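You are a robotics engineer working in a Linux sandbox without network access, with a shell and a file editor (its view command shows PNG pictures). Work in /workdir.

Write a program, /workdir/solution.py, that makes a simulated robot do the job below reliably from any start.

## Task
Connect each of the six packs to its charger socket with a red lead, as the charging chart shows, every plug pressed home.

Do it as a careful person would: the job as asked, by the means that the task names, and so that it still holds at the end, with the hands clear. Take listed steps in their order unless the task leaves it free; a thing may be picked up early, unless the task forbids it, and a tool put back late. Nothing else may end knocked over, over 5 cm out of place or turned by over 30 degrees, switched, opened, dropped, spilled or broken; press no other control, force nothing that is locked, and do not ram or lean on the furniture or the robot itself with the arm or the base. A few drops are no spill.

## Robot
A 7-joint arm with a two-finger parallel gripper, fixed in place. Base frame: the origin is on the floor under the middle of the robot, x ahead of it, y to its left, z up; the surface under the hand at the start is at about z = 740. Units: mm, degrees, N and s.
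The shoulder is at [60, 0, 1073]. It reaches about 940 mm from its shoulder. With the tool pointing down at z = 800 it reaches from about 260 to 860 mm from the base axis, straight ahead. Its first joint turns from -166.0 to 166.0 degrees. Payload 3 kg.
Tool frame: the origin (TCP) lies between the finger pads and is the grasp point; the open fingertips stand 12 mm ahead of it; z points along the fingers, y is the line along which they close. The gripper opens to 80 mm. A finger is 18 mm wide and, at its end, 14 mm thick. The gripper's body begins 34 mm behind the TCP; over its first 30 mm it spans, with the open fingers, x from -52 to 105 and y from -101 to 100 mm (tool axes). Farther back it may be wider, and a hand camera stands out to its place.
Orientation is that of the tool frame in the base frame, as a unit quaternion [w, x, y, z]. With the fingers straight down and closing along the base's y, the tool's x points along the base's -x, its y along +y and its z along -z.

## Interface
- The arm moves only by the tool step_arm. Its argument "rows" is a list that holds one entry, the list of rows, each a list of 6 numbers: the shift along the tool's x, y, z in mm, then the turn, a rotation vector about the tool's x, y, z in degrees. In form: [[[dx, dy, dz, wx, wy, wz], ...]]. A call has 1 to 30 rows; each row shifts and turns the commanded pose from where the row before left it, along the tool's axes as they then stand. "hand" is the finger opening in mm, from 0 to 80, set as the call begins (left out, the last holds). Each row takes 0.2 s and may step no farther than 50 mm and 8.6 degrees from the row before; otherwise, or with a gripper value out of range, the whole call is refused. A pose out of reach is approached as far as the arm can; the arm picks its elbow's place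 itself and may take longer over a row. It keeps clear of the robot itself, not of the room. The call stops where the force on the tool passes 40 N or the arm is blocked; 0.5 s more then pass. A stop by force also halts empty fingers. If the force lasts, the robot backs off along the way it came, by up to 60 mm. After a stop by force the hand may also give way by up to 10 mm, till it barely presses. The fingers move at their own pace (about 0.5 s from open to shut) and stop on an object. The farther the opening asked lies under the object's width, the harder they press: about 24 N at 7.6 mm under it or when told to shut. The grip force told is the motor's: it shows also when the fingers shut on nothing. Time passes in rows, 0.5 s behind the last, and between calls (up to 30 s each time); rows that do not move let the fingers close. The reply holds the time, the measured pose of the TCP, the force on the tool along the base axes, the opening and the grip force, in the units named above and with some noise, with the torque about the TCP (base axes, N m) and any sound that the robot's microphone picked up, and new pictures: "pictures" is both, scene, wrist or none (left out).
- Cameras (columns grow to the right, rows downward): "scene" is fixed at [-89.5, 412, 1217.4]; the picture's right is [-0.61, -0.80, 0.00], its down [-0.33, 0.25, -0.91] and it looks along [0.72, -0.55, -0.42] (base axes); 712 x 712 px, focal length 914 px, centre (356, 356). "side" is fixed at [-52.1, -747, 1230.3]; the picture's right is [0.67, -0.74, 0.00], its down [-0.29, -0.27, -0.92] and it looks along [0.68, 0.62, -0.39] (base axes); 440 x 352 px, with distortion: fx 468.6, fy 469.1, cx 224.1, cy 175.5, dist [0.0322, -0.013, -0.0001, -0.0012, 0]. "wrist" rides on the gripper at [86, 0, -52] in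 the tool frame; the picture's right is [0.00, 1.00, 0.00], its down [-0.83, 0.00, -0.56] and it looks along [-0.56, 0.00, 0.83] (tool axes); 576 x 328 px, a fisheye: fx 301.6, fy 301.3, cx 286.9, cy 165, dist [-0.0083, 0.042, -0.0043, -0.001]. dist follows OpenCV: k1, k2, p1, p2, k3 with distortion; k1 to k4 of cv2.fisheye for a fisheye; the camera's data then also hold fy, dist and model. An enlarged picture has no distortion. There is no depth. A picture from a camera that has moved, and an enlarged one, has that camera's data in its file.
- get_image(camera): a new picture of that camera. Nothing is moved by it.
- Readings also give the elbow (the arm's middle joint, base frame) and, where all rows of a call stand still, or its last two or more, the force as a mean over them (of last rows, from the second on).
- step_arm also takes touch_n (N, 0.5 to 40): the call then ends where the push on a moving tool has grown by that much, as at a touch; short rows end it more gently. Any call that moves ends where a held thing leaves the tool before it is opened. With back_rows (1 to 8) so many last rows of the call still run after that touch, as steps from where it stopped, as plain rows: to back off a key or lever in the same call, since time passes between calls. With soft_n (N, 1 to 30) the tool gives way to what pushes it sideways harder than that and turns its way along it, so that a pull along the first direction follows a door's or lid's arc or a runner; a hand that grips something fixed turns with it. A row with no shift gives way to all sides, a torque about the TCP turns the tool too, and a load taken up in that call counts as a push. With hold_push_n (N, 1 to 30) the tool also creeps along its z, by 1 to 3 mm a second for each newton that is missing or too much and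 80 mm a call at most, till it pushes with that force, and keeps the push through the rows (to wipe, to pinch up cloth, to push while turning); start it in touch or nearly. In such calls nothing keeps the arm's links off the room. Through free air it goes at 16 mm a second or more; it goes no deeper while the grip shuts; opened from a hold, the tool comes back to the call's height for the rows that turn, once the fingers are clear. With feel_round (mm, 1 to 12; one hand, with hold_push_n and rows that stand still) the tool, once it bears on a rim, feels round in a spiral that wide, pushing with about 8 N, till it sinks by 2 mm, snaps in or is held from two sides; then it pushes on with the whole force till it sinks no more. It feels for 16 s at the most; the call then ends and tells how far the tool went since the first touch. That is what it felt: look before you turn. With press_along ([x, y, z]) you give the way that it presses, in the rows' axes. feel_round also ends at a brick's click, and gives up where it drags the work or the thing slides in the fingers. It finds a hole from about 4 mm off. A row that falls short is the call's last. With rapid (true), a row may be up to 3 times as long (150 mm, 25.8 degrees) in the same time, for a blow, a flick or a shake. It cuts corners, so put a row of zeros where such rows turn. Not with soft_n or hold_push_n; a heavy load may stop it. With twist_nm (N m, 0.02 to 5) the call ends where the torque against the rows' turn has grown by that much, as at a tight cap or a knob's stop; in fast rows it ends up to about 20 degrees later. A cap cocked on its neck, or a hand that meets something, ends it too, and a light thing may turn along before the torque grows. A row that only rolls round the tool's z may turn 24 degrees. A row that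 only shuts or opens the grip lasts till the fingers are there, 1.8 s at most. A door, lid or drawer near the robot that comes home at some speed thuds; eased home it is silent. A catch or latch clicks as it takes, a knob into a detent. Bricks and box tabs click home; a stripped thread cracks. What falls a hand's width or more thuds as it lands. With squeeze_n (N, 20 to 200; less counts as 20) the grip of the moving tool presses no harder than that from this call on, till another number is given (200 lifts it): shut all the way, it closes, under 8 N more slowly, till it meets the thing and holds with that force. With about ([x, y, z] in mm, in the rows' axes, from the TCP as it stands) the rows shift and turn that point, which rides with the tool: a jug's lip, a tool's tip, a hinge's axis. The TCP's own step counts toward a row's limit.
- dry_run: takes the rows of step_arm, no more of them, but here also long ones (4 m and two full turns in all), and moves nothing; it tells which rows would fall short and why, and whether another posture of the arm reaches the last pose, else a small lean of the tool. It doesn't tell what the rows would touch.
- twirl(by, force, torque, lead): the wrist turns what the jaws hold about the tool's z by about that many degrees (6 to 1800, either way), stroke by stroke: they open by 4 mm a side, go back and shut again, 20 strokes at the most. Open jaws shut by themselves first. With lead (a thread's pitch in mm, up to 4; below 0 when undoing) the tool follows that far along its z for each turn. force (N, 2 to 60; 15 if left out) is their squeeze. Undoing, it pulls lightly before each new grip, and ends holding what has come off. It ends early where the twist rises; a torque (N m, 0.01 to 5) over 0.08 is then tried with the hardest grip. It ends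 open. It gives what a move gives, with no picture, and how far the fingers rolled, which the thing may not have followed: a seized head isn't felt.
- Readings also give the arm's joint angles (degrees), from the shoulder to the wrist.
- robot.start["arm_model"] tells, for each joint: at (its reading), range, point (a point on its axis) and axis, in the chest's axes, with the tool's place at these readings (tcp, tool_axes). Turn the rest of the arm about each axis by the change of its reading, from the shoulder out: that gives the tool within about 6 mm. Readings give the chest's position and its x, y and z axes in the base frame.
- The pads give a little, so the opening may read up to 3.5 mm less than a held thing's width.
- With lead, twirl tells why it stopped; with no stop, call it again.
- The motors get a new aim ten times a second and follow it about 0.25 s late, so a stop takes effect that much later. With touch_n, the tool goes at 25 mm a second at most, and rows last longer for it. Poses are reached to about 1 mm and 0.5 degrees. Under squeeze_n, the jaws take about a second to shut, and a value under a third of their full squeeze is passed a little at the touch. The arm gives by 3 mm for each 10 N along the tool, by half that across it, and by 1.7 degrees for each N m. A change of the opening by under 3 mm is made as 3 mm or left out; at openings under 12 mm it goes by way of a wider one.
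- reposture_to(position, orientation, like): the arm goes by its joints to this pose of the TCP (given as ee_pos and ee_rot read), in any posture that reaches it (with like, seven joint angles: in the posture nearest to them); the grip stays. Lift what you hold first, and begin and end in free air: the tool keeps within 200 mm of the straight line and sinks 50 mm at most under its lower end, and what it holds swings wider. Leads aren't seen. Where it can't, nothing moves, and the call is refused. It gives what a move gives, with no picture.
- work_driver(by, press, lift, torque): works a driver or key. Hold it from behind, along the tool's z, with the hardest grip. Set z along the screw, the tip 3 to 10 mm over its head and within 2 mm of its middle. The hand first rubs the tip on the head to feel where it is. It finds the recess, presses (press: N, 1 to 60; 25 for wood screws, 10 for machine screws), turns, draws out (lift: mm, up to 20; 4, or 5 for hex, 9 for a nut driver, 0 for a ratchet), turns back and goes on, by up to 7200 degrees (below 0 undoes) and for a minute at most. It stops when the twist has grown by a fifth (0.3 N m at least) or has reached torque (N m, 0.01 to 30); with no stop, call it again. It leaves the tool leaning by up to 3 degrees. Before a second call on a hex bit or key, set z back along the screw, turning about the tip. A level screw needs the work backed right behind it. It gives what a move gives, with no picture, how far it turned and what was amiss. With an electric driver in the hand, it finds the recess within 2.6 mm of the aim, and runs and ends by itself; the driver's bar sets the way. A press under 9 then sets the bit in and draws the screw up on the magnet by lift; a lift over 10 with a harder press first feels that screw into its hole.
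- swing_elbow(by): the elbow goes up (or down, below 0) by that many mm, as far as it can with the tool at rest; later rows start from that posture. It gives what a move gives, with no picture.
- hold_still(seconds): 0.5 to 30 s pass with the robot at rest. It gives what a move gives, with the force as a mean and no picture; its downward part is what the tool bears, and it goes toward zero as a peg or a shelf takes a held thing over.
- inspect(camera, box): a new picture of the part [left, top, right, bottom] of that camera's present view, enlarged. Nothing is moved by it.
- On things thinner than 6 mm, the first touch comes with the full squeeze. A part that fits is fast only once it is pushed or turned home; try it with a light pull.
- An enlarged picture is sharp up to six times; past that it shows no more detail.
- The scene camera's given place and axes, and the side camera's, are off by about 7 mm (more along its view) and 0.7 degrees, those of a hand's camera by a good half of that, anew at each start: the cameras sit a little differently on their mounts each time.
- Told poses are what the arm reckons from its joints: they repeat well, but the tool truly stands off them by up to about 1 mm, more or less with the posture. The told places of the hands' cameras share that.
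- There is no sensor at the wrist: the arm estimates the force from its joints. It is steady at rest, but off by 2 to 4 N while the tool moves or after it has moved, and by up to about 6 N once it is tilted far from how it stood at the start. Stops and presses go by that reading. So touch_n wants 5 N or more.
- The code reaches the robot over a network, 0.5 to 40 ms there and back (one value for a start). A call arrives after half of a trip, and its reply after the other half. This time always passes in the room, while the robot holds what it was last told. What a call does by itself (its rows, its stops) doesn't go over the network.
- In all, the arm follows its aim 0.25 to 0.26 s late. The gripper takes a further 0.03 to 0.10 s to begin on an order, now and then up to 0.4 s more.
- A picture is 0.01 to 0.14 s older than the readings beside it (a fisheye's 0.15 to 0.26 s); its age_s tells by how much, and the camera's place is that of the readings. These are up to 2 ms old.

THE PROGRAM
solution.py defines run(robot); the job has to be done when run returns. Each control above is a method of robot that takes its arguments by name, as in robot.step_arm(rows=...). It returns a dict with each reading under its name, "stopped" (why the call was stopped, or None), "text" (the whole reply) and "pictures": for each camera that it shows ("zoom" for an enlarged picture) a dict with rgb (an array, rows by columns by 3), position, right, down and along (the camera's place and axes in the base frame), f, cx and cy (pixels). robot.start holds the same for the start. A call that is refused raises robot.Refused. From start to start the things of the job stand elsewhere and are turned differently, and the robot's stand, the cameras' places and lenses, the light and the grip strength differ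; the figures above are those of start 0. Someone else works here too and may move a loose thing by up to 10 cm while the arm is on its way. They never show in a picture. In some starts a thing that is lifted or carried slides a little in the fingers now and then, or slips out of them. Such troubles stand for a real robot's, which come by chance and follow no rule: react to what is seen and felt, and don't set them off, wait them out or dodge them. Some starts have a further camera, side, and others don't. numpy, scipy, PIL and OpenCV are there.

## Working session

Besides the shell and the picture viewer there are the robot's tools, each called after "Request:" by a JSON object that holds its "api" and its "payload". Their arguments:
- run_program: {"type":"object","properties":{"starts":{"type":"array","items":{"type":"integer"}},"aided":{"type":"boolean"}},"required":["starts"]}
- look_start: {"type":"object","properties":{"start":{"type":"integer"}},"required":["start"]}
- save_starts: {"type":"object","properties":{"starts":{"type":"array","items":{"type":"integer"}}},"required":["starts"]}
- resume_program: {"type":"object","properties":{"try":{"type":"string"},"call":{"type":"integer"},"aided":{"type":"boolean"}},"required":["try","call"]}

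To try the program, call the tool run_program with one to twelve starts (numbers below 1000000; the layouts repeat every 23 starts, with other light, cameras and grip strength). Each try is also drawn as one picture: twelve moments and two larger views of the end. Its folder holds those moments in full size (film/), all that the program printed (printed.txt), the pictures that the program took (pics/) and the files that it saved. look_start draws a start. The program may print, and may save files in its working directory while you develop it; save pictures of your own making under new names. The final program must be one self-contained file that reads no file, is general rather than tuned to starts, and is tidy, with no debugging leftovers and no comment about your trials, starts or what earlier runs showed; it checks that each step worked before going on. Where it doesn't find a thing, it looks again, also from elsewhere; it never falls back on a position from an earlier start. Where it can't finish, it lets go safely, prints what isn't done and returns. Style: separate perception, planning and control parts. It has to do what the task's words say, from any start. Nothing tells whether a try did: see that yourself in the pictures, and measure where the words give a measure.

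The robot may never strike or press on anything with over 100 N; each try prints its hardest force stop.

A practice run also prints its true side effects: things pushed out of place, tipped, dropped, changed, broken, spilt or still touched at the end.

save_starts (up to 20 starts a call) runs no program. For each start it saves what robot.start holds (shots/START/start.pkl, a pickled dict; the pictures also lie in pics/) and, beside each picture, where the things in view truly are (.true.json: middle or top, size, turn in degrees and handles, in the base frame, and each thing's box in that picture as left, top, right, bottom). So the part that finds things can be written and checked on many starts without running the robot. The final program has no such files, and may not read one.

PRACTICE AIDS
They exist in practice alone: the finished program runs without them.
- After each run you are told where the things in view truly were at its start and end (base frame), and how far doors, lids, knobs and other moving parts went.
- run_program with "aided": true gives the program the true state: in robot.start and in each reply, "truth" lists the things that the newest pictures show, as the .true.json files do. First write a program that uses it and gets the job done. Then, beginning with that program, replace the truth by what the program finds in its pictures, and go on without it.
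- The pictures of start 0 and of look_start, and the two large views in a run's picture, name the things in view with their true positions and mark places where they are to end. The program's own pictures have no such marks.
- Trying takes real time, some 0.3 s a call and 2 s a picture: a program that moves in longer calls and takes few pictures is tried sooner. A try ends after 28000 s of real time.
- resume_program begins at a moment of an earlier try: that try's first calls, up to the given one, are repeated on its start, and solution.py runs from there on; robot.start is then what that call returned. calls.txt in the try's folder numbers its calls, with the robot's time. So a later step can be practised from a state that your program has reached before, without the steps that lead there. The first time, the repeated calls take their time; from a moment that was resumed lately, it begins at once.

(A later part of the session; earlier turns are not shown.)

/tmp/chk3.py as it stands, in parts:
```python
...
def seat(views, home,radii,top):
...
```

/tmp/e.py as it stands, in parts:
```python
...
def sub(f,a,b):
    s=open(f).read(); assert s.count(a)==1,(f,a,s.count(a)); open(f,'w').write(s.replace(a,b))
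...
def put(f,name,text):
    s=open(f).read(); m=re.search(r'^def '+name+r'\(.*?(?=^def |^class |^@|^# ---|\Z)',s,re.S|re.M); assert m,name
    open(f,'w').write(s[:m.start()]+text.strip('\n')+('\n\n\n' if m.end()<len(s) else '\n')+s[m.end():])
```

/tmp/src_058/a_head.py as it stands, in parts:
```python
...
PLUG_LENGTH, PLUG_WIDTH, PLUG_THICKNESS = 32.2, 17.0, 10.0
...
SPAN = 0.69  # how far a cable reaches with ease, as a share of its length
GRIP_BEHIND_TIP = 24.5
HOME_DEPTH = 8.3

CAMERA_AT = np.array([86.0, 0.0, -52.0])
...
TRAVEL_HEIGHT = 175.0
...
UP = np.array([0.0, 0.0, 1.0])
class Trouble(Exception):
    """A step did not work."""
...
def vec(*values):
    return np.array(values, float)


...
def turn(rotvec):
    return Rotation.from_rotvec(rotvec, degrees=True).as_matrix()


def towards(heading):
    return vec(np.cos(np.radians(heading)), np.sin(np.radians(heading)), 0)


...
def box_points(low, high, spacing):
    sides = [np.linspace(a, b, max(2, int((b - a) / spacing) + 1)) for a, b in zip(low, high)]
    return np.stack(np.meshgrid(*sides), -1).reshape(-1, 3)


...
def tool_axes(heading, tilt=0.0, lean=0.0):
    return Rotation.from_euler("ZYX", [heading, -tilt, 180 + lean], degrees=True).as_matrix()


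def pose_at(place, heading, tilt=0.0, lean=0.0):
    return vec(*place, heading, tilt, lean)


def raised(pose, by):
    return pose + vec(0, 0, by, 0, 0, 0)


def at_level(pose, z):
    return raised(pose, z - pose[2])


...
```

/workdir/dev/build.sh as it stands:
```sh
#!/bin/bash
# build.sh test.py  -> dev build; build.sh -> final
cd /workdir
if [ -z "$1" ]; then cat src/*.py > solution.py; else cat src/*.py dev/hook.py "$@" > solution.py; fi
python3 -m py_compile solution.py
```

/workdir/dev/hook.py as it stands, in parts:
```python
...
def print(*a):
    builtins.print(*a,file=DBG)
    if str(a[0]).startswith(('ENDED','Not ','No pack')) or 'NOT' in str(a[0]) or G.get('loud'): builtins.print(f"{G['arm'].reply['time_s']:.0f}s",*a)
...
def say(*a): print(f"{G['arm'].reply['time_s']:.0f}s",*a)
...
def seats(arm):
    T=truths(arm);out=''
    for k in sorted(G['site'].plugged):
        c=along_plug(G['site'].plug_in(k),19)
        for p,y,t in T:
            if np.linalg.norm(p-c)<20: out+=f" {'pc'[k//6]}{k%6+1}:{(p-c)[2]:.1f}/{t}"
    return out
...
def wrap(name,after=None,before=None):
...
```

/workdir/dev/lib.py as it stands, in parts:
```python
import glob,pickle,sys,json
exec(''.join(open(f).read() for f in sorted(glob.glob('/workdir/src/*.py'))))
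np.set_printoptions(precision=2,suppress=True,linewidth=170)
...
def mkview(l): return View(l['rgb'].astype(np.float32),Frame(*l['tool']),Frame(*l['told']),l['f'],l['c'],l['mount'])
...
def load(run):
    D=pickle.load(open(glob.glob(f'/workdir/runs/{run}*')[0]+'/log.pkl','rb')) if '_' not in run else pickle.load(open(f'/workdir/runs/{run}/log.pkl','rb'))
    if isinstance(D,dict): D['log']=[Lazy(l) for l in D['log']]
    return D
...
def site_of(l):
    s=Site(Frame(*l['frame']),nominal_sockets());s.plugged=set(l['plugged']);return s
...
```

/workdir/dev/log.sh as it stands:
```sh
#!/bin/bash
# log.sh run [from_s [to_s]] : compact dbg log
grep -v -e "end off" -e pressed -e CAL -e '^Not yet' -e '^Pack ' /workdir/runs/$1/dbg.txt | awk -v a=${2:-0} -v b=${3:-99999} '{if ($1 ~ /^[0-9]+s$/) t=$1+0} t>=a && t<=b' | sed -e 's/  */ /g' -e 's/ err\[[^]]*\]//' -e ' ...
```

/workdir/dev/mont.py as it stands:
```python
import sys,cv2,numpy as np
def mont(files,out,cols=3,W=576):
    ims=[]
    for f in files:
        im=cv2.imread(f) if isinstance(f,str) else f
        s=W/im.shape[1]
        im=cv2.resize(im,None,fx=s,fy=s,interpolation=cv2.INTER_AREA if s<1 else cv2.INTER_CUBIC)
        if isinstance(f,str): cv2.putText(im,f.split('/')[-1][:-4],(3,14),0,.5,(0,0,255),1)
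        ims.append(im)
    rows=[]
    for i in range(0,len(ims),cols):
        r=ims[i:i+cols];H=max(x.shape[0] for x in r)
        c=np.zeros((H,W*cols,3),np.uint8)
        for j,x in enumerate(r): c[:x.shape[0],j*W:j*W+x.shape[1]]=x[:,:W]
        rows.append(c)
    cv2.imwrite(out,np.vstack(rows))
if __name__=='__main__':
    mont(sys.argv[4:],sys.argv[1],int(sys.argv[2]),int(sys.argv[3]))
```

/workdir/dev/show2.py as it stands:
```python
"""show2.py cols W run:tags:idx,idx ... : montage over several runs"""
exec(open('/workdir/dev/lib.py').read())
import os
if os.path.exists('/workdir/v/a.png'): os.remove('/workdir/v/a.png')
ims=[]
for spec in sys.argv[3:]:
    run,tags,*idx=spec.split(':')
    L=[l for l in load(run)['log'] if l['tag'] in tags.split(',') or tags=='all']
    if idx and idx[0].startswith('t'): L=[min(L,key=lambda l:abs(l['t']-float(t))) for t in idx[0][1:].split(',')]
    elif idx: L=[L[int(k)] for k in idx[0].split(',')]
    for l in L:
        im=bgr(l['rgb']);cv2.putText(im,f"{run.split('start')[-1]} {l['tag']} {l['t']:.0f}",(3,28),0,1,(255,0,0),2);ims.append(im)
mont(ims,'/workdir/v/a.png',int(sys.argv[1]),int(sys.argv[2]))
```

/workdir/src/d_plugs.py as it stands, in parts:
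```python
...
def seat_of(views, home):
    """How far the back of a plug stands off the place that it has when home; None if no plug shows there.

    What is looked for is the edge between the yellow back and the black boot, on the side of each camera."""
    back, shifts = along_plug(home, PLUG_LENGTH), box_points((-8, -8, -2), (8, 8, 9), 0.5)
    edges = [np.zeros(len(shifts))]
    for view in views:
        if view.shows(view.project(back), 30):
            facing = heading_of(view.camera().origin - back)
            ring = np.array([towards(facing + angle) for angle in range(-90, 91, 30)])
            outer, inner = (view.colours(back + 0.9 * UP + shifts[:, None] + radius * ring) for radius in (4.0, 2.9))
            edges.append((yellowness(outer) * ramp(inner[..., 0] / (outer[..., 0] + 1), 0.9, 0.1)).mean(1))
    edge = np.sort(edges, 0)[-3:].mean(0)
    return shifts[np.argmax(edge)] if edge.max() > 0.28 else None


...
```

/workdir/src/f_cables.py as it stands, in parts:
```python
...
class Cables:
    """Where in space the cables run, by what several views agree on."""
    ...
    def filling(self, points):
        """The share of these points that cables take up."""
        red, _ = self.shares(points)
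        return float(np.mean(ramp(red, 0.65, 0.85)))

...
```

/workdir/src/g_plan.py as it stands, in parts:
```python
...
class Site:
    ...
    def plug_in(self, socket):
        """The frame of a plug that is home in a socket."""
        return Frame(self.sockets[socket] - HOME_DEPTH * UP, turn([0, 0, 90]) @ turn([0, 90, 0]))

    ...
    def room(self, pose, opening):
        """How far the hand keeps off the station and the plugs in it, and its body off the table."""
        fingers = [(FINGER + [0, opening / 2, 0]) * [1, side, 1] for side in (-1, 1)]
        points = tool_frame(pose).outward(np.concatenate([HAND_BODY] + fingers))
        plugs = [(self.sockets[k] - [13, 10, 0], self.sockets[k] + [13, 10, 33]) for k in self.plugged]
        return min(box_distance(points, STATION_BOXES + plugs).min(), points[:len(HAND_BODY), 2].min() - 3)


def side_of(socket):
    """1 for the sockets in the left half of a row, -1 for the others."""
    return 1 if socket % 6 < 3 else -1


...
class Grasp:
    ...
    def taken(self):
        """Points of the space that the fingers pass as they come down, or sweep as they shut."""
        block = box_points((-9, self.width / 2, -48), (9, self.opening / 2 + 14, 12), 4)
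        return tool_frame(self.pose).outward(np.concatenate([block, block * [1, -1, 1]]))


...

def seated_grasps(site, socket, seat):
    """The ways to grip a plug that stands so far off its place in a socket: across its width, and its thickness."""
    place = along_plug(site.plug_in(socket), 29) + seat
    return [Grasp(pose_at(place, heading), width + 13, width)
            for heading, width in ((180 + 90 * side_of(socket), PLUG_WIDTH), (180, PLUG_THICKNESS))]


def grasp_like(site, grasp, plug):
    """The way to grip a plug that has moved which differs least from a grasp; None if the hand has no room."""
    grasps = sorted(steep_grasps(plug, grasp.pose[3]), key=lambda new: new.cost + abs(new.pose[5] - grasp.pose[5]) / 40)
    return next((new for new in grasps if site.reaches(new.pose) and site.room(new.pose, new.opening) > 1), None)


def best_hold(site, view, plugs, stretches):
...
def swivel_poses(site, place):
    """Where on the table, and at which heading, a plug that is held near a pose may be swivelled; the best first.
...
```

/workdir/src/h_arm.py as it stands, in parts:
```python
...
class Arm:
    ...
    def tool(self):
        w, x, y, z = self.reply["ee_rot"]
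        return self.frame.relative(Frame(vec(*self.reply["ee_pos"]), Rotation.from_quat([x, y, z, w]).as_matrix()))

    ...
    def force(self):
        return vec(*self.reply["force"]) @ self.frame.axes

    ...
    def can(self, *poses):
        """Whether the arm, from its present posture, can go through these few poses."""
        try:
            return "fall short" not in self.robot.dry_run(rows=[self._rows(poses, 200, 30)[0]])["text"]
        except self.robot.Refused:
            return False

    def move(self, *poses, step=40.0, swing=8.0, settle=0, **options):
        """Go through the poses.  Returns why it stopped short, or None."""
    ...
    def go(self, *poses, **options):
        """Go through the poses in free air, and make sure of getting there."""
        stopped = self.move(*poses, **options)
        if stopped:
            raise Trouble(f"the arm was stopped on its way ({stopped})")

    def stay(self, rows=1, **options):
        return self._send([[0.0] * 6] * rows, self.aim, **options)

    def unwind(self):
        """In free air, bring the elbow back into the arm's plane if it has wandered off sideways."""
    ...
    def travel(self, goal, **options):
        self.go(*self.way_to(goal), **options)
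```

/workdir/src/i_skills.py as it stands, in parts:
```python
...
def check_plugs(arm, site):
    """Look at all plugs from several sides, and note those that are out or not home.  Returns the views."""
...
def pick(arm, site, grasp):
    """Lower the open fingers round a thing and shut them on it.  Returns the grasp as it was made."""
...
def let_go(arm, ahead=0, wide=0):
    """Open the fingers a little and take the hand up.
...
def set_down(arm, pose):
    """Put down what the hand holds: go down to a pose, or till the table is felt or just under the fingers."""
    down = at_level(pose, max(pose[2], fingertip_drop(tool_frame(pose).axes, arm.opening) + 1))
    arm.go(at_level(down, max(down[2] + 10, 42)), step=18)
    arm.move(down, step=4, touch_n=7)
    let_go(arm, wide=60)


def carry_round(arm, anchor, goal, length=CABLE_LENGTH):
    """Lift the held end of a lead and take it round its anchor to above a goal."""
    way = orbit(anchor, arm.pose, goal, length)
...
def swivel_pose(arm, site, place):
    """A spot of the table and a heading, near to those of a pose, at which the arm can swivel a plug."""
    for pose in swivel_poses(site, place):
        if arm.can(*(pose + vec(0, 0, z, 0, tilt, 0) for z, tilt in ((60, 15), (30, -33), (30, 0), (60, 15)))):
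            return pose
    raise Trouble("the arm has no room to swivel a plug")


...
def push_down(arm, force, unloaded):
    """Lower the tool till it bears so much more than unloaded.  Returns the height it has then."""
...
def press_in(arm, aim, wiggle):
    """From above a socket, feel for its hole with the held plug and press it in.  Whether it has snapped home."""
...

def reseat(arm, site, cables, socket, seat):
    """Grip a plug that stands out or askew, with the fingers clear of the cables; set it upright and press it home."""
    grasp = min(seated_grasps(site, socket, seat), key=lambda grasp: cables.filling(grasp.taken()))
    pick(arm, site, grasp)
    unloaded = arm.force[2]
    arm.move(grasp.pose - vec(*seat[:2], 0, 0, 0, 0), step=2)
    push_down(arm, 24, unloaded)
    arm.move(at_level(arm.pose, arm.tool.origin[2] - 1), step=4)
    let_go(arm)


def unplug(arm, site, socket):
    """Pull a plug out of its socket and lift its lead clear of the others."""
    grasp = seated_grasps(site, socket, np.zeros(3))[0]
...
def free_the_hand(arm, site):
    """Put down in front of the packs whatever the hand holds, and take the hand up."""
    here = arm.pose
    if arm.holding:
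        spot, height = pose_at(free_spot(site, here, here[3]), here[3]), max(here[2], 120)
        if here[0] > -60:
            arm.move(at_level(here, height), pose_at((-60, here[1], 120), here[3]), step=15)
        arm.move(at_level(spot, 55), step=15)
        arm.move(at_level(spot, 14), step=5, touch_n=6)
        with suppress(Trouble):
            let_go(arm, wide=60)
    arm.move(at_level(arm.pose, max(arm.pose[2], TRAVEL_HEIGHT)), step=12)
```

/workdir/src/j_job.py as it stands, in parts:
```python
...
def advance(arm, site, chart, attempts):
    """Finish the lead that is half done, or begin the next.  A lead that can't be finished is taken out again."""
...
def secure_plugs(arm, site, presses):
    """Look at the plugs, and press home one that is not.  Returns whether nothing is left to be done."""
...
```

```bash
cd /workdir; dev/log.sh 059_start158 850; awk '$1+0>=930 && $1+0<=1140 || /peck/' runs/059_start158/dbg.txt | grep -v held | tail -30 | cut -c1-220
```

```text
 | 856s pick [169 185 12 213 0 0] w 3
889s plug [-136 -115 5] h-71 p-1 r0 | 898s pick [-139 -106 15 276 46 0] w 15 d42 d93 d93 pk | 938s PACK 2 c2:0.2/5
957s trace 4 45 [85 179 19] h50 p68 r0
964s plug [87 180 20] h48 p64 r-126
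971s near none | 974s !pick the fingers did not sh
981s HEARD ['thud'] rest finish_lead [-85 91 310 180 25 -0]
992s trace 4 45 [76 195 24] h15 p74 r0
1000s plug [80 204 20] h56 p65 r-139
 crowded 0.0010416666666666667
1006s near off4 [80 207 18] h43 p54 r24 | 1008s pick [83 203 34 381 -3 0] w 15 d52 d57 d93 d95 d94 pk | 1072s CHARGER 1 p2:4.2/15 c2:0.2/5
1091s plug [2 -317 5] h-178 p-0 r7  | 1101s pick [11 -317 14 182 12 0] w 15
1136s plug [-143 88 5] h93 p-1 r178  | 1144s pick [-142 78 15 93 46 0] w 15 d48 d79 d91 d90 pk | 1190s PACK 5 p2:4.2/15 c2:0.2/5
1206s trace 4 45 [-53 -203 15] h-120 p47 r0 
1214s plug [-52 -200 17] h-120 p51 r17 
1221s near off1 [-51 -200 17] h-120 p49 r13  | 1223s pick [-53 -198 31 225 4 12] w 15 d50 d89 d88 pk | 1265s CHARGER 6 p2:4.2/15 c2:0.2/5
1286s CHECK {1: array([8 , 3 , 3])} 12 p2:4.2/15 c2:0.2/5 | 1296s pick [8 78 57 180 0 0] w 9
1297s HEARD ['pop'] reseat g [0 75 57 180 -0 0]
1306s RESEAT 1 [8 3 3] ['pop'] p2:-3.8/77 c2:0.2/5
1326s CHECK {1: None} 12 p2:-3.8/77 c2:0.2/5
END 12 {1: None} p2:-3.8/77 c2:0.2/5
   peck True 17:-7.6 21:-7.6
   peck True 17:-7.8 21:-7.8
   peck True 17:-7.4 21:-7.4
   peck True 17:-7.5 21:-7.5
   peck True 17:-7.9 21:-7.9
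   peck True 17:-8.1 21:-8.2
   peck True 17:-4.6 21:-7.8
   peck True 17:-2.5 tool[ 0.5 -0.4 -2.5] F[-5.   1.6 19.4] M[-0.1  0.3  0. ] TRUE[ 0.6 -0.6 15.9]t1 21:-8.0
   peck True 17:-7.7 21:-7.8
938s PACK 2  p1:0.2/1 p2:0.2/1 p3:0.2/1 p4:0.2/1 p6:0.2/0 c2:0.2/5 c3:0.2/1 c4:0.2/0 c5:0.2/1
957s trace 4 45 [ 85.9 179.6  19. ] h50 p68 r0 err[-1.6  0.2 -0.9] tilt26
964s plug [ 87.7 180.2  20.2] h48 p64 r-126 err[0.2 0.8 0.3] tilt26
971s near none
974s TROUBLE in pick the fingers did not shut on what they were meant to [ 85.3 183.3  34.3  90.9  -5.7  -0. ] 30.0 
981s HEARD ['thud'] rest finish_lead [-85.   91.7 310.  180.   25.   -0. ]
992s trace 4 45 [ 76.1 195.8  24.7] h15 p74 r0 err[-4.5 -7.7  4.8] tilt26
1000s plug [ 80.3 204.3  20.2] h56 p65 r-139 err[-0.3  0.8  0.3] tilt26
1006s near off4.1 [ 80.1 207.2  18.2] h43 p54 r24 err[-0.6  0.7  0.3] tilt33
1008s pick [ 83.5 203.4  34.6 381.2  -3.7   0. ] w 15.9 dz0.2 35.9
   peck True 17:-7.4 21:-7.4
1072s CHARGER 1  p1:0.2/1 p2:4.2/15 p3:0.2/1 p4:0.2/1 p6:0.2/0 c1:0.2/1 c2:0.2/5 c3:0.2/1 c4:0.2/0 c5:0.2/1
1091s plug [   2.4 -317.8    5.4] h-178 p-0 r7 
1101s pick [  11.  -317.5   14.1  182.    12.4    0. ] w 15.9 dz0.1 35.8
1136s plug [-143.4   88.4    5.2] h93 p-1 r178 
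   peck True 17:-4.2 21:-7.7
   peck True 17:-4.2 21:-7.5
```

```bash
cd /workdir; python3 - <<'EOF'
exec(open('/workdir/dev/lib.py').read())
D=load('059_start158')
print([(l['tag'],round(l['t'])) for l in D['log'] if 935<l['t']<1075])
for t,n,p,j,F,o in D['joints']:
    if 966<t<1066 and n not in('see_held',): print(f"{t:.0f} {n[:12]:12s}",p.round(0),F.round(0),round(o))
EOF
python3 dev/show2.py 4 400 059_start158:all:t954,964,971,974,989,992,1006,1072
```

```text
[('pack', 938), ('trace_lead', 947), ('trace_lead', 950), ('trace_lead', 954), ('trace_lead', 957), ('measure_plug', 961), ('measure_plug', 964), ('follow_plug', 971), ('trouble', 974), ('trace_lead', 982), ('trace_lead', 986), ('trace_lead', 989), ('trace_lead', 992), ('measure_plug', 996), ('measure_plug', 1000), ('follow_plug', 1006), ('see_held', 1022), ('see_held', 1030), ('see_held', 1038), ('see_held', 1048), ('see_held', 1050), ('charger', 1072)]
967 pick         [ 85. 189.  94.  91.  -6.  -0.] [1. 1. 2.] 30
968 pick         [ 85. 185.  48.  91.  -6.  -0.] [1. 2. 1.] 30
970 pick         [ 85. 183.  34.  91.  -6.  -0.] [0. 0. 2.] 30
971 pick         [ 85. 183.  34.  91.  -6.  -0.] [0. 1. 2.] 30
972 g            [ 85. 183.  34.  91.  -6.  -0.] [0. 1. 2.] 0
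974 g            [ 85. 183.  34.  91.  -6.  -0.] [0. 1. 2.] 30
976 connect_all  [ 85. 183. 175.  91.  -6.  -0.] [-4. -4. -9.] 31
977 finish_lead  [ 85. 183. 175.  91.  -6.  -0.] [-4. -4. -8.] 30
981 finish_lead  [-85.  92. 310. 180.  25.  -0.] [2. 1. 1.] 30
982 travel       [  3. 125. 280. 180.  32.  -0.] [ 0. -1.  2.] 80
986 travel       [-58. 194. 273. 115.   8.  -0.] [2. 1. 1.] 80
989 travel       [-107.  115.  262.  180.   -0.    0.] [0. 1. 2.] 80
992 travel       [-58.  56. 273. 245.   8.   0.] [ 0.  2. -0.] 80
996 travel       [122. 144. 197. 311.  -0.   0.] [-0.  2.  2.] 80
1000 travel       [138. 227. 197. 387.   0.   0.] [ 0. -1.  1.] 80
1001 travel       [ 87. 205. 190. 381.  -4.   0.] [2. 1. 0.] 36
1002 pick         [ 87. 205.  95. 381.  -4.   0.] [-0.  1.  2.] 36
1004 pick         [ 84. 204.  49. 381.  -4.   0.] [0. 1. 2.] 36
1005 pick         [ 83. 203.  35. 381.  -4.   0.] [-0.  1.  2.] 36
1006 pick         [ 83. 203.  35. 381.  -4.   0.] [0. 1. 2.] 36
1008 g            [ 83. 203.  35. 381.  -4.   0.] [0. 1. 2.] 16
1014 carry_round  [ 35.  34. 170. 271.  -1.   0.] [1. 1. 1.] 16
1019 carry_round  [-106.  -31.   93.  225.   -0.    0.] [1. 1. 2.] 16
1020 stand_up     [-106.  -31.   93.  225.   -0.    0.] [1. 1. 2.] 16
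1021 stand_up     [-110.  -28.   60.  235.   15.    0.] [1. 2. 2.] 16
1022 g            [-110.  -28.   60.  235.   15.    0.] [1. 1. 2.] 16
1024 stand_up     [-120.  -30.   41.  235.  -25.    0.] [2. 2. 2.] 16
1028 g            [-119.  -28.   30.  235.    3.    0.] [ 4.  7. 16.] 16
1029 stand_up     [-110.  -28.   60.  235.   15.    0.] [-0.  1.  1.] 16
1030 g            [-110.  -28.   60.  235.   15.    0.] [-0.  1.  0.] 16
1032 stand_up     [-116.  -37.   40.  235.  -30.    0.] [2. 3. 2.] 16
1036 g            [-115.  -36.   31.  235.    3.    0.] [1. 4. 9.] 16
1037 stand_up     [-110.  -28.   60.  235.   15.    0.] [ 0. -0.  0.] 16
1038 g            [-110.  -28.   60.  235.   15.    0.] [ 1. -0.  0.] 16
1045 plug_into_ch [-10. 128. 170. 117.   5.   0.] [-1.  1.  1.] 16
1047 plug_into_ch [ 62. 131. 170.  90.   3.  -0.] [-1.  1.  1.] 16
1048 g            [ 62. 131. 170.  90.   3.  -0.] [-1.  0.  0.] 16
1049 measure_agai [ 51. 131. 170.  90.   3.  -0.] [ 2.  1. -1.] 16
1050 g            [ 51. 131. 170.  90.   3.  -0.] [ 2.  1. -1.] 16
1052 press_home   [ 97. 129. 152.  90.   4.  -0.] [-1.  2.  1.] 16
1054 press_in     [ 97. 129. 104.  90.   4.  -0.] [1. 1. 2.] 16
1055 press_in     [ 97. 129.  87.  90.   4.  -0.] [1. 2. 2.] 16
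1056 g            [ 97. 129.  81.  90.   4.  -0.] [-0.  3.  8.] 16
1062 g            [ 96. 129.  76.  90.   4.  -0.] [ 1.  1. 12.] 16
1063 push_down    [ 96. 129.  74.  90.   4.  -0.] [ 0.  2. 16.] 16
1064 push_down    [ 96. 129.  73.  90.   4.  -0.] [ 0.  2. 17.] 16
1064 push_down    [ 96. 129.  72.  90.   4.  -0.] [ 1.  2. 14.] 16
1065 push_down    [ 96. 129.  70.  90.   4.  -0.] [ 0.  2. 18.] 16
1066 push_down    [ 96. 129.  69.  90.   4.  -0.] [-1.  2. 20.] 16
```

View /workdir/v/a.png

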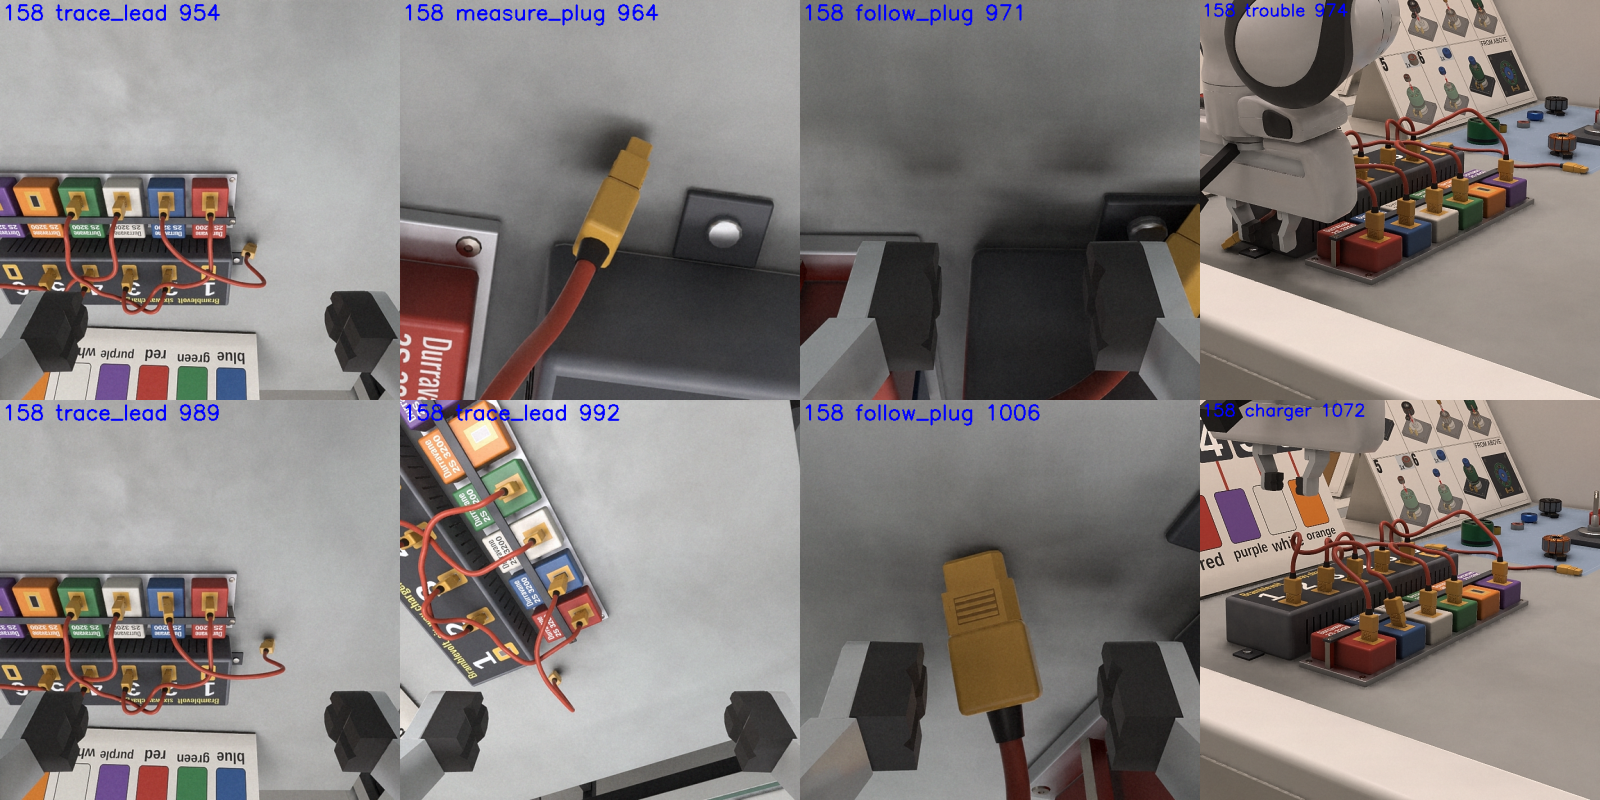

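```bash
cd /workdir; cat > dev/pulls.py <<'EOF'
import pickle,glob,sys,re,numpy as np
np.set_printoptions(precision=0,suppress=True)
for r in sorted(sum((glob.glob(f'/workdir/runs/{p}_*') for p in sys.argv[1:]),[])):
    J=pickle.load(open(r+'/log.pkl','rb')).get('joints',[])
    txt=open(r+'/dbg.txt').read()
    fails=[(int(t),m[:22]) for t,m in re.findall(r'(\d+)s TROUBLE in pick (the fingers .*)',txt)]
    out=[]
    for t,m in fails:
        nxt=[j for j in J if j[0]>t and j[2][2]>170][:1]
        last=re.findall(rf'(\d+)s near (\S+)',txt);near=[n for s,n in last if 0<=t-int(s)<6]
        if nxt: out.append(f"FAIL{t} {m[12:]} {near} {nxt[0][2][:4]} F{nxt[0][4]}")
    for t,n,p,j,F,o in J:
        if p[2]>100 and n not in('press_in','push_down') and (F[2]<-5 or np.hypot(*F[:2])>7.5): out.append(f"pull{t:.0f} {n} {p[:4]} F{F} w{o:.0f}")
    nn=len(re.findall('near none',txt))
    if out or nn: print(r.split('/')[-1],'none:',nn,*out[:7],sep='\n    ')
EOF
python3 dev/pulls.py 057 058 059 | cut -c1-120 | paste -sd' ' | sed 's/  */ /g; s/ \(05[0-9]_start\)/\n\1/g' | cut -c1-520
```

```text
057_start118 none: 3
057_start125 none: 2 FAIL1484 did not sh ['none'] [ 55. -1. 175. 136.] F[ 0. -1. 0.] FAIL1522 did not sh ['none'] [ 62. -6. 175. 100.] F[ 1. -0. -1.] FAIL1960 did not sh [] [ 52. -85. 175. 329.] F[ 1. -2. -1.]
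057_start129 none: 0 pull1457 let_go [ 91. 67. 103. 180.] F[ 4. -0. -9.] w25
057_start130 none: 1 FAIL859 did not sh [] [-11. 183. 175. 103.] F[ 1. 1. -2.] pull1476 let_go [ 88. -72. 103. 180.] F[ 3. 1. -5.] w25
058_start121 none: 1
058_start124 none: 0 FAIL1209 did not sh [] [ -75. -118. 175. 49.] F[1. 1. 0.]
058_start126 none: 3 FAIL1307 did not sh ['none'] [ 47. 95. 175. 122.] F[-0. -1. -0.] FAIL1342 did not sh [] [ 51. 68. 175. 84.] F[ 0. 0. -1.] FAIL1444 did not sh ['none'] [-129. 1. 175. 107.] F[-1. -0. 1.] FAIL1519 came down [] [-106. -4. 175. 144.] F[-0. 1. -1.]
059_start153 none: 1 FAIL819 did not sh [] [-28. 181. 175. 117.] F[0. 1. 1.]
059_start156 none: 1
059_start158 none: 1 FAIL974 did not sh ['none'] [ 85. 183. 175. 91.] F[-4. -4. -9.] pull976 connect_all [ 85. 183. 175. 91.] F[-4. -4. -9.] w31 pull977 finish_lead [ 85. 183. 175. 91.] F[-4. -4. -8.] w30
059_start159 none: 1
```

```bash
cd /workdir; for s in 139:560:760 139:1040:1140 155:690:800 148:500:860 156:240:440; do IFS=: read a b c <<<"$s"; echo "== $a"; dev/log.sh 059_start$a $b $c | cut -c1-330; done; grep -h "TROUBLE.*\(short\|reach\)" runs/059_start1{39,55}/dbg.txt runs/058_start121/dbg.txt | cut -c1-200
```

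```text
== 139

566s trace 4 45 [-69 245 20] h127 p36 r0
573s plug [-66 242 17] h130 p48 r158
583s near off3 [-66 242 15] h133 p41 r166 | 585s pick [-67 239 31 143 7 -12] w 16 d51 d86
603s STOP go plug_into_charger it fell short [-133 147 68 [0 0 0] 16.1 | 603s !plug_into_charger the arm was stopped on
611s STOP let_go free_the_hand it fell short [-134 147 128[-0 1 0] 60.1
612s STOP free_the_hand connect_all it fell short [-134 14[-0 1 0] 60.1
613s STOP rest finish_lead it fell short [-134 148 134 240[0 0 0] 60.1
613s STOP rest finish_lead it fell short [-134 147 136 240[0 0 0] 60.1
633s trace 4 45 [-122 175 20] h166 p40 r0
640s plug [-120 172 17] h177 p49 r147
650s near off2 [-119 173 16] h-179 p41 r153 | 652s pick [-118 169 31 199 5 -12] w 16 d52 d77 d88
674s STOP go plug_into_charger it fell short [-135 149 62 [1 1 -0] 16.1 | 674s !plug_into_charger the arm was stopped on
683s STOP let_go free_the_hand it fell short [-136 149 132[-0 0 0] 60.1
683s STOP free_the_hand connect_all it fell short [-136 14[-0 1 0] 60.1
684s STOP rest finish_lead it fell short [-137 149 137 238[-0 0 0] 60.1
685s STOP rest finish_lead it fell short [-136 148 138 237[-0 1 0] 60.1
704s trace 4 45 [-123 177 18] h171 p41 r0
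711s plug [-120 177 17] h174 p49 r148
718s near off0 [-120 176 17] h173 p48 r147 | 720s pick [-117 180 31 136 0 12] w 9 d43T d92T d91T pk
== 139
 | 1060s !measure_plug a place that has to be
1062s STOP free_the_hand connect_all it fell short [-199 24[-0 0 0] 80.0
1079s plug [-135 -119 6] h-88 p3 r177 | 1087s pick [-135 -111 13 271 8 0] w 16
1118s plug [-148 94 6] h98 p-2 r2 | 1126s pick [-147 86 14 97 13 0] w 16
== 155
 | 715s !measure_plug a place that has to be
718s STOP free_the_hand connect_all it fell short [-217 22[0 -0 -1] 79.8
719s STOP rest take_loose_lead it fell short [-216 229 135[0 0 -2] 79.8
736s plug [-134 -118 5] h-88 p1 r-0 | 745s pick [-135 -110 13 272 10 0] w 16
780s plug [-133 118 5] h91 p1 r1 | 789s pick [-133 109 15 90 46 0] w 16 d45
== 148
 d87 d87 pk | 534s PACK 1
550s trace 4 44 [79 260 24] h73 p43 r0
558s plug [83 260 19] h67 p47 r59
564s near off13 [91 270 15] h60 p32 r-115
569s near off14 [104 276 11] h58 p11 r63
574s near off8 [110 275 8] h62 p-1 r90 | 579s pick [104 267 19 81 46 -12] w 9 d91T d54T d27T | 613s !stand_up the plug would not sta
639s trace 4 45 [-124 157 20] h174 p32 r0
645s plug [-123 156 17] h177 p38 r51
653s near off16 [-136 163 11] h173 p11 r50
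659s near off20 [-151 179 8] h159 p-0 r90
665s near off10 [-142 172 12] h161 p-18 r62 | 667s pick [-141 176 17 160 46 0] w 9 d-1 d94T d95T d47T d87T d46T d47T d26T | 727s !stand_up the plug would not sta
754s trace 4 45 [-135 144 19] h146 p50 r0
761s plug [-134 142 20] h150 p53 r41
769s near off3 [-134 140 17] h147 p48 r36 | 770s pick [-131 145 33 117 0 12] w 16 d40 d84 d89 d88 pk | 823s CHARGER 3
841s plug [-7 -239 5] h178 p-1 r0 | 850s pick [1 -239 14 177 12 0] w 16
== 156
 d36 d79 d86 d89 px d86 d-1] px | 307s !see_held the plug has slipped o
326s trace 4 44 [-56 -60 40] h-29 p53 r0
336s plug [-57 -53 35] h-2 p66 r172
346s near none | 348s pick [-61 -61 47 266 -25 0] w 9 d77T d92T d95T pk | 391s CHARGER 2
417s plug [-4 231 5] h178 p-2 r-0 | 424s pick [3 231 14 177 13 0] w 16
603s TROUBLE in plug_into_charger the arm was stopped on its way (it fell short) [-133.1  147.9   68.2  241.1   14.4    0.3] 16.1 [10.0, 26.8, 3.0, 131.8, 157.0, -33.0, -207.9]
674s TROUBLE in plug_into_charger the arm was stopped on its way (it fell short) [-135.1  149.2   62.2  238.5   14.8    0. ] 16.1 [12.6, 28.2, -0.3, 130.8, 160.4, -32.9, -208.6]
1060s TROUBLE in measure_plug a place that has to be looked at is out of reach [-199.4  240.   122.6  100.2  -30.     0. ] 80.0 
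715s TROUBLE in measure_plug a place that has to be looked at is out of reach [-218.1  228.9  122.7  106.1  -30.    -0. ] 79.8 
476s TROUBLE in measure_plug a place that has to be looked at is out of reach [-88.6  -0.  280.9 180.   30.   -0.1] 79.6 
```

```bash
cd /workdir; python3 - <<'EOF'
import pickle,numpy as np
np.set_printoptions(precision=0,suppress=True,linewidth=150)
def show(run,a,b):
    for t,n,p,j,F,o in pickle.load(open(f'/workdir/runs/{run}/log.pkl','rb'))['joints']:
        if a<t<b: print(f"{t:.0f} {n[:10]:10s}",p,np.array(j))
show('059_start139',584,606);print();show('059_start139',1040,1070)
import glob
for r in sorted(glob.glob('/workdir/runs/05[89]_*')):
    J=pickle.load(open(r+'/log.pkl','rb'))['joints'];A=np.array([j[3] for j in J]);T=np.array([j[0] for j in J])
    fl=A[:,5]<0; st=np.nonzero(fl[1:]&~fl[:-1])[0]+1
    print(r[-3:],[(int(T[k]),J[k][1][:8],int(J[k][2][3]),int(J[k][2][4])) for k in st][:5],end='; ')
EOF
```

```text
585 g          [-68. 240.  32. 144.   7. -12.] [ 16.  19.   2. 149.  63.  13.  -7.]
586 stand_up   [-68. 240.  50. 144.   7. -12.] [ 18.  15.  -0. 151.  58.  15.  -2.]
591 stand_up   [-135.  150.   60.  240.   15.    0.] [ 22.   6. -19. 162. -28.  23. -31.]
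592 g          [-135.  150.   60.  240.   15.    0.] [ 22.   6. -19. 162. -28.  23. -31.]
595 stand_up   [-140.  143.   42.  240.  -30.    0.] [ -85.   43.   74.  163.   70.  -12. -150.]
599 g          [-141.  141.   32.  240.    3.    0.] [ -40.   37.   53.  145.  110.  -33. -166.]
600 stand_up   [-135.  150.   60.  240.   15.    0.] [  11.   28.    2.  131.  158.  -33. -207.]
601 g          [-135.  150.   60.  240.   15.    0.] [  11.   28.    3.  131.  157.  -33. -207.]
603 plug_into_ [-133.  148.   68.  241.   14.    0.] [  10.   27.    3.  132.  157.  -33. -208.]
604 connect_al [-133.  148.   55.  241.    0.   -0.] [ -17.   24.   25.  138.  153.  -22. -210.]
606 connect_al [-134.  148.   33.  241.    0.    0.] [ -19.   28.   28.  139.  140.  -20. -196.]

1041 set_down   [-135. -110.   15.  270.   12.    0.] [-55.  24.   9. 145. -79.  12. -59.]
1042 let_go     [-135. -110.   45.  270.   12.    0.] [-58.  18.  13. 149. -69.  13. -69.]
1044 set_down   [-135. -110.   45.  270.   12.    0.] [-58.  18.  13. 149. -69.  13. -69.]
1046 set_down   [-135. -110.  175.  270.   12.    0.] [ -59.  -10.   23.  158.  -13.   25. -115.]
1046 take_loose [-135. -110.  175.  270.   12.    0.] [ -59.  -10.   24.  158.  -13.   25. -115.]
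1050 take_loose [-85. -55. 310. 180.  25.   0.] [-69.  -9.  44. 126.  -5.  82. -25.]
1053 travel     [-89.  -0. 281. 180.  30.  -0.] [-44.  -6.  26. 130.  -7.  84. -16.]
1060 travel     [-199.  240.  123.  100.  -30.    0.] [-25. -28.  70. 171.  -0.  35. 119.]
1062 connect_al [-199.  240.  145.  100.  -30.    0.] [-19. -33.  64. 171.   4.  40. 114.]
1063 take_loose [-199.  240.  175.  100.  -30.    0.] [ -9. -35.  52. 170.  -1.  46. 115.]
1067 take_loose [-85. 120. 310. 180.  25.  -0.] [ 38. -17. -38. 133.  -9.  86.   6.]
115 [(167, 'stand_up', 199, -29), (358, 'stand_up', 120, -29), (558, 'stand_up', 240, -29), (829, 'set_down', 270, 13), (951, 'stand_up', 128, -29)]; 117 [(183, 'stand_up', 129, -29), (389, 'stand_up', 207, -29), (593, 'stand_up', 243, -29), (1000, 'stand_up', 134, -29)]; 119 [(252, 'lay_out', 269, 13), (368, 'stand_up', 130, -29), (556, 'stand_up', 239, -29), (755, 'stand_up', 204, -29), (1034, 'stand_up', 125, -30)]; 120 [(61, 'lay_out', 269, 13), (168, 'stand_up', 140, -29), (303, 'lay_out', 90, 12), (418, 'stand_up', 211, -30), (614, 'stand_up', 215, -30)]; 121 [(59, 'lay_out', 269, 1), (177, 'stand_up', 139, -29), (488, 'pick', 103, 0), (503, 'lay_out', 220, 0), (543, 'g', 270, 3)]; 122 [(175, 'stand_up', 143, -30), (365, 'stand_up', 220, -29), (558, 'stand_up', 146, -29), (567, 'stand_up', 146, -29), (761, 'stand_up', 220, -29)]; 123 [(179, 'pick', 89, 0), (200, 'stand_up', 125, -29), (339, 'lay_out', 89, 13), (548, 'lay_out', 270, 12), (655, 'stand_up', 128, -29)]; 124 [(168, 'stand_up', 130, -30), (360, 'stand_up', 208, -30), (447, 'set_down', 269, 0), (566, 'stand_up', 128, -30), (575, 'stand_up', 128, -29)]; 126 [(173, 'stand_up', 140, -29), (434, 'stand_up', 236, -30), (636, 'stand_up', 141, -30), (840, 'stand_up', 221, -30), (1027, 'stand_up',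 139, -29)]; 128 [(371, 'stand_up', 219, -29), (821, 'stand_up', 209, -30), (1234, 'stand_up', 118, -29)]; 131 [(185, 'stand_up', 168, -29), (444, 'stand_up', 240, -30), (709, 'stand_up', 262, -29), (910, 'stand_up', 107, -30), (1262, 'stand_up', 258, -29)]; 134 [(61, 'lay_out', 269, 13), (174, 'stand_up', 121, -29), (182, 'stand_up', 121, -14), (372, 'stand_up', 201, -29), (589, 'stand_up', 128, -29)]; 139 [(71, 'lay_out', 269, 12), (184, 'stand_up', 119, -29), (463, 'lay_out', 270, 11), (594, 'stand_up', 240, -30), (663, 'g', 238, 3)]; 141 [(363, 'stand_up', 130, -29), (566, 'stand_up', 139, -30), (772, 'stand_up', 211, -29), (1034, 'stand_up', 134, -30), (1041, 'stand_up', 134, -16)]; 148 [(173, 'stand_up', 124, -29), (368, 'stand_up', 210, -30), (598, 'stand_up', 128, -29), (606, 'stand_up', 128, -29), (676, 'stand_up', 120, -30)]; 149 [(68, 'set_down', 269, 0), (256, 'stand_up', 134, -30), (467, 'pick', 228, 0), (475, 'stand_up', 225, -29), (691, 'stand_up', 146, -29)]; 150 [(192, 'stand_up', 118, -29), (821, 'stand_up', 233, -29), (1039, 'stand_up', 112, -30)]; 152 [(178, 'stand_up', 116, -30), (595, 'stand_up', 230, -29), (999, 'stand_up', 118, -29)]; 153 [(64, 'lay_out', 270, 13), (181, 'stand_up', 129, -29), (318, 'g', 89, 2), (391, 'stand_up', 211, -30), (491, 'lay_out', 270, 13)]; 155 [(197, 'stand_up', 124, -30), (205, 'stand_up', 124, -15), (490, 'set_down', 269, 12), (613, 'stand_up', 129, -29), (743, 'pick', 272, 10)]; 156 [(235, 'stand_up', 221, -30), (555, 'stand_up', 139, -29), (754, 'stand_up', 142, -30), (940, 'pick', 218, 4), (1222, 'stand_up', 145, -29)]; 158 [(174, 'stand_up', 140, -29), (291, 'pick', 270, 3), (308, 'lay_out', 90, 3), (419, 'stand_up', 216, -30), (505, 'set_down', 270, 13)]; 159 [(171, 'stand_up', 204, -30), (392, 'stand_up', 125,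 -30), (401, 'stand_up', 124, -16), (480, 'set_down', 269, 12), (600, 'stand_up', 126, -30)]; 160 [(377, 'stand_up', 114, -30), (580, 'stand_up', 230, -30), (983, 'stand_up', 118, -29)]; 
```

```bash
cd /workdir; cat dev/t_a.py; cat > /tmp/ed.py <<'EOF'
exec(open('/workdir/dev/e.py').read())
S='/workdir/src/'
put(S+'g_plan.py','seated_grasps','''def seated_grasps(site, socket, seat):
    """The ways to grip a plug whose back stands so far off its place in a socket: across its width and its thickness.

    The fingers shut on the socket's middle, which rights the plug one way; the other way they follow its slant."""
    tip = site.plug_in(socket).origin + (seat[2] + PLUG_LENGTH - np.sqrt(PLUG_LENGTH ** 2 - seat[:2] @ seat[:2])) * UP
    grasps = []
    for heading, width in ((180 + 90 * side_of(socket), PLUG_WIDTH), (180, PLUG_THICKNESS)):
        ahead, aside, _ = seat @ turn([0, 0, heading])
        tilt = -np.degrees(np.arcsin(ahead / PLUG_LENGTH))
        place = tip - tool_axes(heading, tilt) @ [0, 0, SEATED_GRIP]
        grasps.append(Grasp(pose_at(place, heading, tilt), width + 13 + 2 * abs(aside), width))
    return grasps
''')
sub(S+'a_head.py','GRIP_BEHIND_TIP = 24.5\n','GRIP_BEHIND_TIP = 24.5\nSEATED_GRIP = 29.0  # how far behind its tip a plug that is in a socket is gripped\n')
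put(S+'i_skills.py','reseat','''def reseat(arm, site, cables, socket, seat):
    """Grip a plug that stands out or askew, with the fingers clear of the cables; right it and press it home."""
    grasp = min(seated_grasps(site, socket, seat), key=lambda grasp: cables.filling(grasp.taken()))
    pick(arm, site, grasp)
    mouth, unloaded = pose_at(site.sockets[socket] + SEATED_GRIP * UP, grasp.pose[3]), arm.force[2]
    arm.move(at_level(mouth, grasp.pose[2] - 1), step=2, swing=3)
    if push_down(arm, 24, unloaded) < mouth[2] - 4:
        arm.move(at_level(arm.pose, arm.tool.origin[2] - 1), step=4)
    elif not any(press_in(arm, mouth + pose_at(shift * towards(mouth[3]), 0), 3) for shift in (0, 2.2, -2.2, 4, -4)):
        site.plugged.discard(socket)
        raise Trouble("a plug would not go back into its socket")
    let_go(arm)
''')
sub(S+'i_skills.py','''            let_go(arm, wide=60)
    arm.move(at_level(arm.pose, max(arm.pose[2], TRAVEL_HEIGHT)), step=12)''','''            let_go(arm, wide=60)
    elif here[2] < 100 and site.room(raised(here, 30), 70) > 3:
        arm.move(raised(here, 30), step=8)
        arm.stay(3, hand=70)
    arm.move(at_level(arm.pose, max(arm.pose[2], TRAVEL_HEIGHT)), step=12)''')
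sub(S+'i_skills.py','"""Put down in front of the packs whatever the hand holds, and take the hand up."""','"""Put down in front of the packs whatever the hand holds, and take the hand up, open wide so that no cable catches."""')
sub(S+'i_skills.py','''    for pose in swivel_poses(site, place):
        if arm.can(*(pose + vec(0, 0, z, 0, tilt, 0) for z, tilt in ((60, 15), (30, -33), (30, 0), (60, 15)))):''','''    stations = ((60, 15), (30, -33), (30, 0), (60, 15), (120, 10))
    for pose in swivel_poses(site, place):
        if arm.can(*(pose + vec(0, 0, z, 0, tilt, 0) for z, tilt in stations)):'''.replace('stations','stages'))
sub(S+'d_plugs.py','box_points((-8, -8, -2), (8, 8, 9), 0.5)','box_points((-10, -10, -2), (10, 10, 9), 0.5)')
EOF
python3 /tmp/ed.py; sed -i 's/"""Put down in front of the packs whatever the hand holds, and take the hand up, open wide so that no cable catches."""/"""Put down in front of the packs whatever the hand holds; take it up, open wide so that no cable catches."""/' src/i_skills.py; awk 'length>120{print FILENAME": "FNR": "length}' src/*.py
python3 - <<'EOF'
exec(open('/workdir/dev/lib.py').read())
import time
for run,t0,t1 in (('059_start158',1266,1287),('059_start160',1230,1270),('059_start149',1420,1450)):
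    L=[l for l in load(run)['log'] if l['tag']=='check_plugs' and t0<l['t']<t1];vs=[mkview(l) for l in L];site=site_of(L[0]);site.sockets=load(run)['sockets']
    t=time.time();S=[seat_of(vs,site.plug_in(k)) for k in range(12)];print(len(vs),*S,round(time.time()-t,1))
    if run.endswith('158'):
        for g in seated_grasps(site,1,S[1]): print(g.pose,g.opening,Cables(vs).filling(g.taken()))
EOF
```

```text
FORCED=set()
_sp=secure_plugs
def secure_plugs(arm,site,presses):
    done=_sp(arm,site,presses)
    if done and not FORCED:
        FORCED.add('tilt');rng=np.random.default_rng(int(arm.reply['time_s']*10))
        G['cables']=Cables(G['views'])
        for k in (rng.integers(6),7+rng.integers(4)):
            reseat(arm,site,G['cables'],k,np.zeros(3))
        raise SystemExit
    return done
wrap('check_plugs',lambda r,*a:G.update(views=r))
_ca=connect_all
def connect_all(*a):
    with suppress(SystemExit): _ca(*a)
6 [ 0.5 -0.5 -0.5] [8.  3.  3.5] [ 0.  -0.5 -0.5] [0. 1. 0.] [0.  0.5 0. ] [0.  0.5 0. ] [ 0. -1.  0.] [ 0.5 -2.5  1. ] [ 0.   0.  -0.5] [ 0.5 -0.5 -0.5] [0.  0.5 0. ] [0.5 0.  0. ] 2.5
[  0.    77.7   58.23 270.     5.35   0.  ] 46.0 0.013546779751777649
[  7.2   75.    57.44 180.    14.39   0.  ] 29.0 0.01027976255863905
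6 [ 0.   0.  -0.5] [ 0.   0.  -0.5] [ 0.  -0.5 -0.5] [ 0.5  0.5 -0.5] [0.5 0.  0. ] [1.  0.5 0. ] [ 0.5  0.5 -0.5] [ 0. -2.  0.] [ 0.5  0.5 -0.5] [ 0.  -1.5  0. ] [0.5 1.5 0.5] [0.  0.5 0. ] 2.5
6 [ 1.  -1.  -0.5] [ 0.5  0.5 -0.5] [ 1. -1.  0.] [ 0.5  0.5 -0.5] [ 0.5  0.  -1. ] [ 0.5  0.5 -0.5] [ 0. -1.  0.] [ 0.  -2.5  0. ] [-0.5  0.   0. ] [ 0.  -0.5 -0.5] [ 0.5  2.5 -0.5] [ 0.5  0.  -1. ] 2.3
```

```bash
cd /workdir; cat > dev/t_b.py <<'EOF'
# after four leads: lever plugs with an open finger, then let the program find and reseat them
wrap('check_plugs',lambda r,*a:G.update(views=r))
def connect_all(arm,site,chart):
    attempts=Counter()
    for _ in range(16):
        if len(site.plugged)>=8: break
        try: advance(arm,site,chart,attempts)
        except Trouble as t: print(f"Not yet: {t}.");free_the_hand(arm,site)
    site.anchor=None
    check_plugs(arm,site);rng=np.random.default_rng(int(arm.reply['time_s']*10))
    for trial,k in enumerate(rng.permutation(sorted(site.plugged))[:6]):
        if k not in site.plugged: continue
        try:
            g=seated_grasps(site,k,np.zeros(3))[int(trial%3==2)];p=raised(g.pose,10)
            arm.travel(at_level(p,190),hand=g.opening);arm.unwind();arm.go(raised(p,25));arm.go(p,step=6)
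            d=rng.choice([-1,1])*towards(p[3]+90)*rng.uniform(14,16.5)
            arm.move(p+pose_at(d,0),step=2,settle=2);F=arm.force;arm.move(p+pose_at(d*0.5,0),step=3);arm.move(raised(p+pose_at(d*0.5,0),30),step=8);arm.move(at_level(arm.pose,175))
            say('TILTED',k,d,F,arm.sounds,seats(arm))
            presses=Counter()
            for _ in range(3):
                n=sum(presses.values());secure_plugs(arm,site,presses)
                if sum(presses.values())==n: break
        except Trouble as t: print(f"Not yet: {t}.");free_the_hand(arm,site)
def report(*a): pass
EOF
dev/build.sh dev/t_b.py
```

```text
(no output)
```

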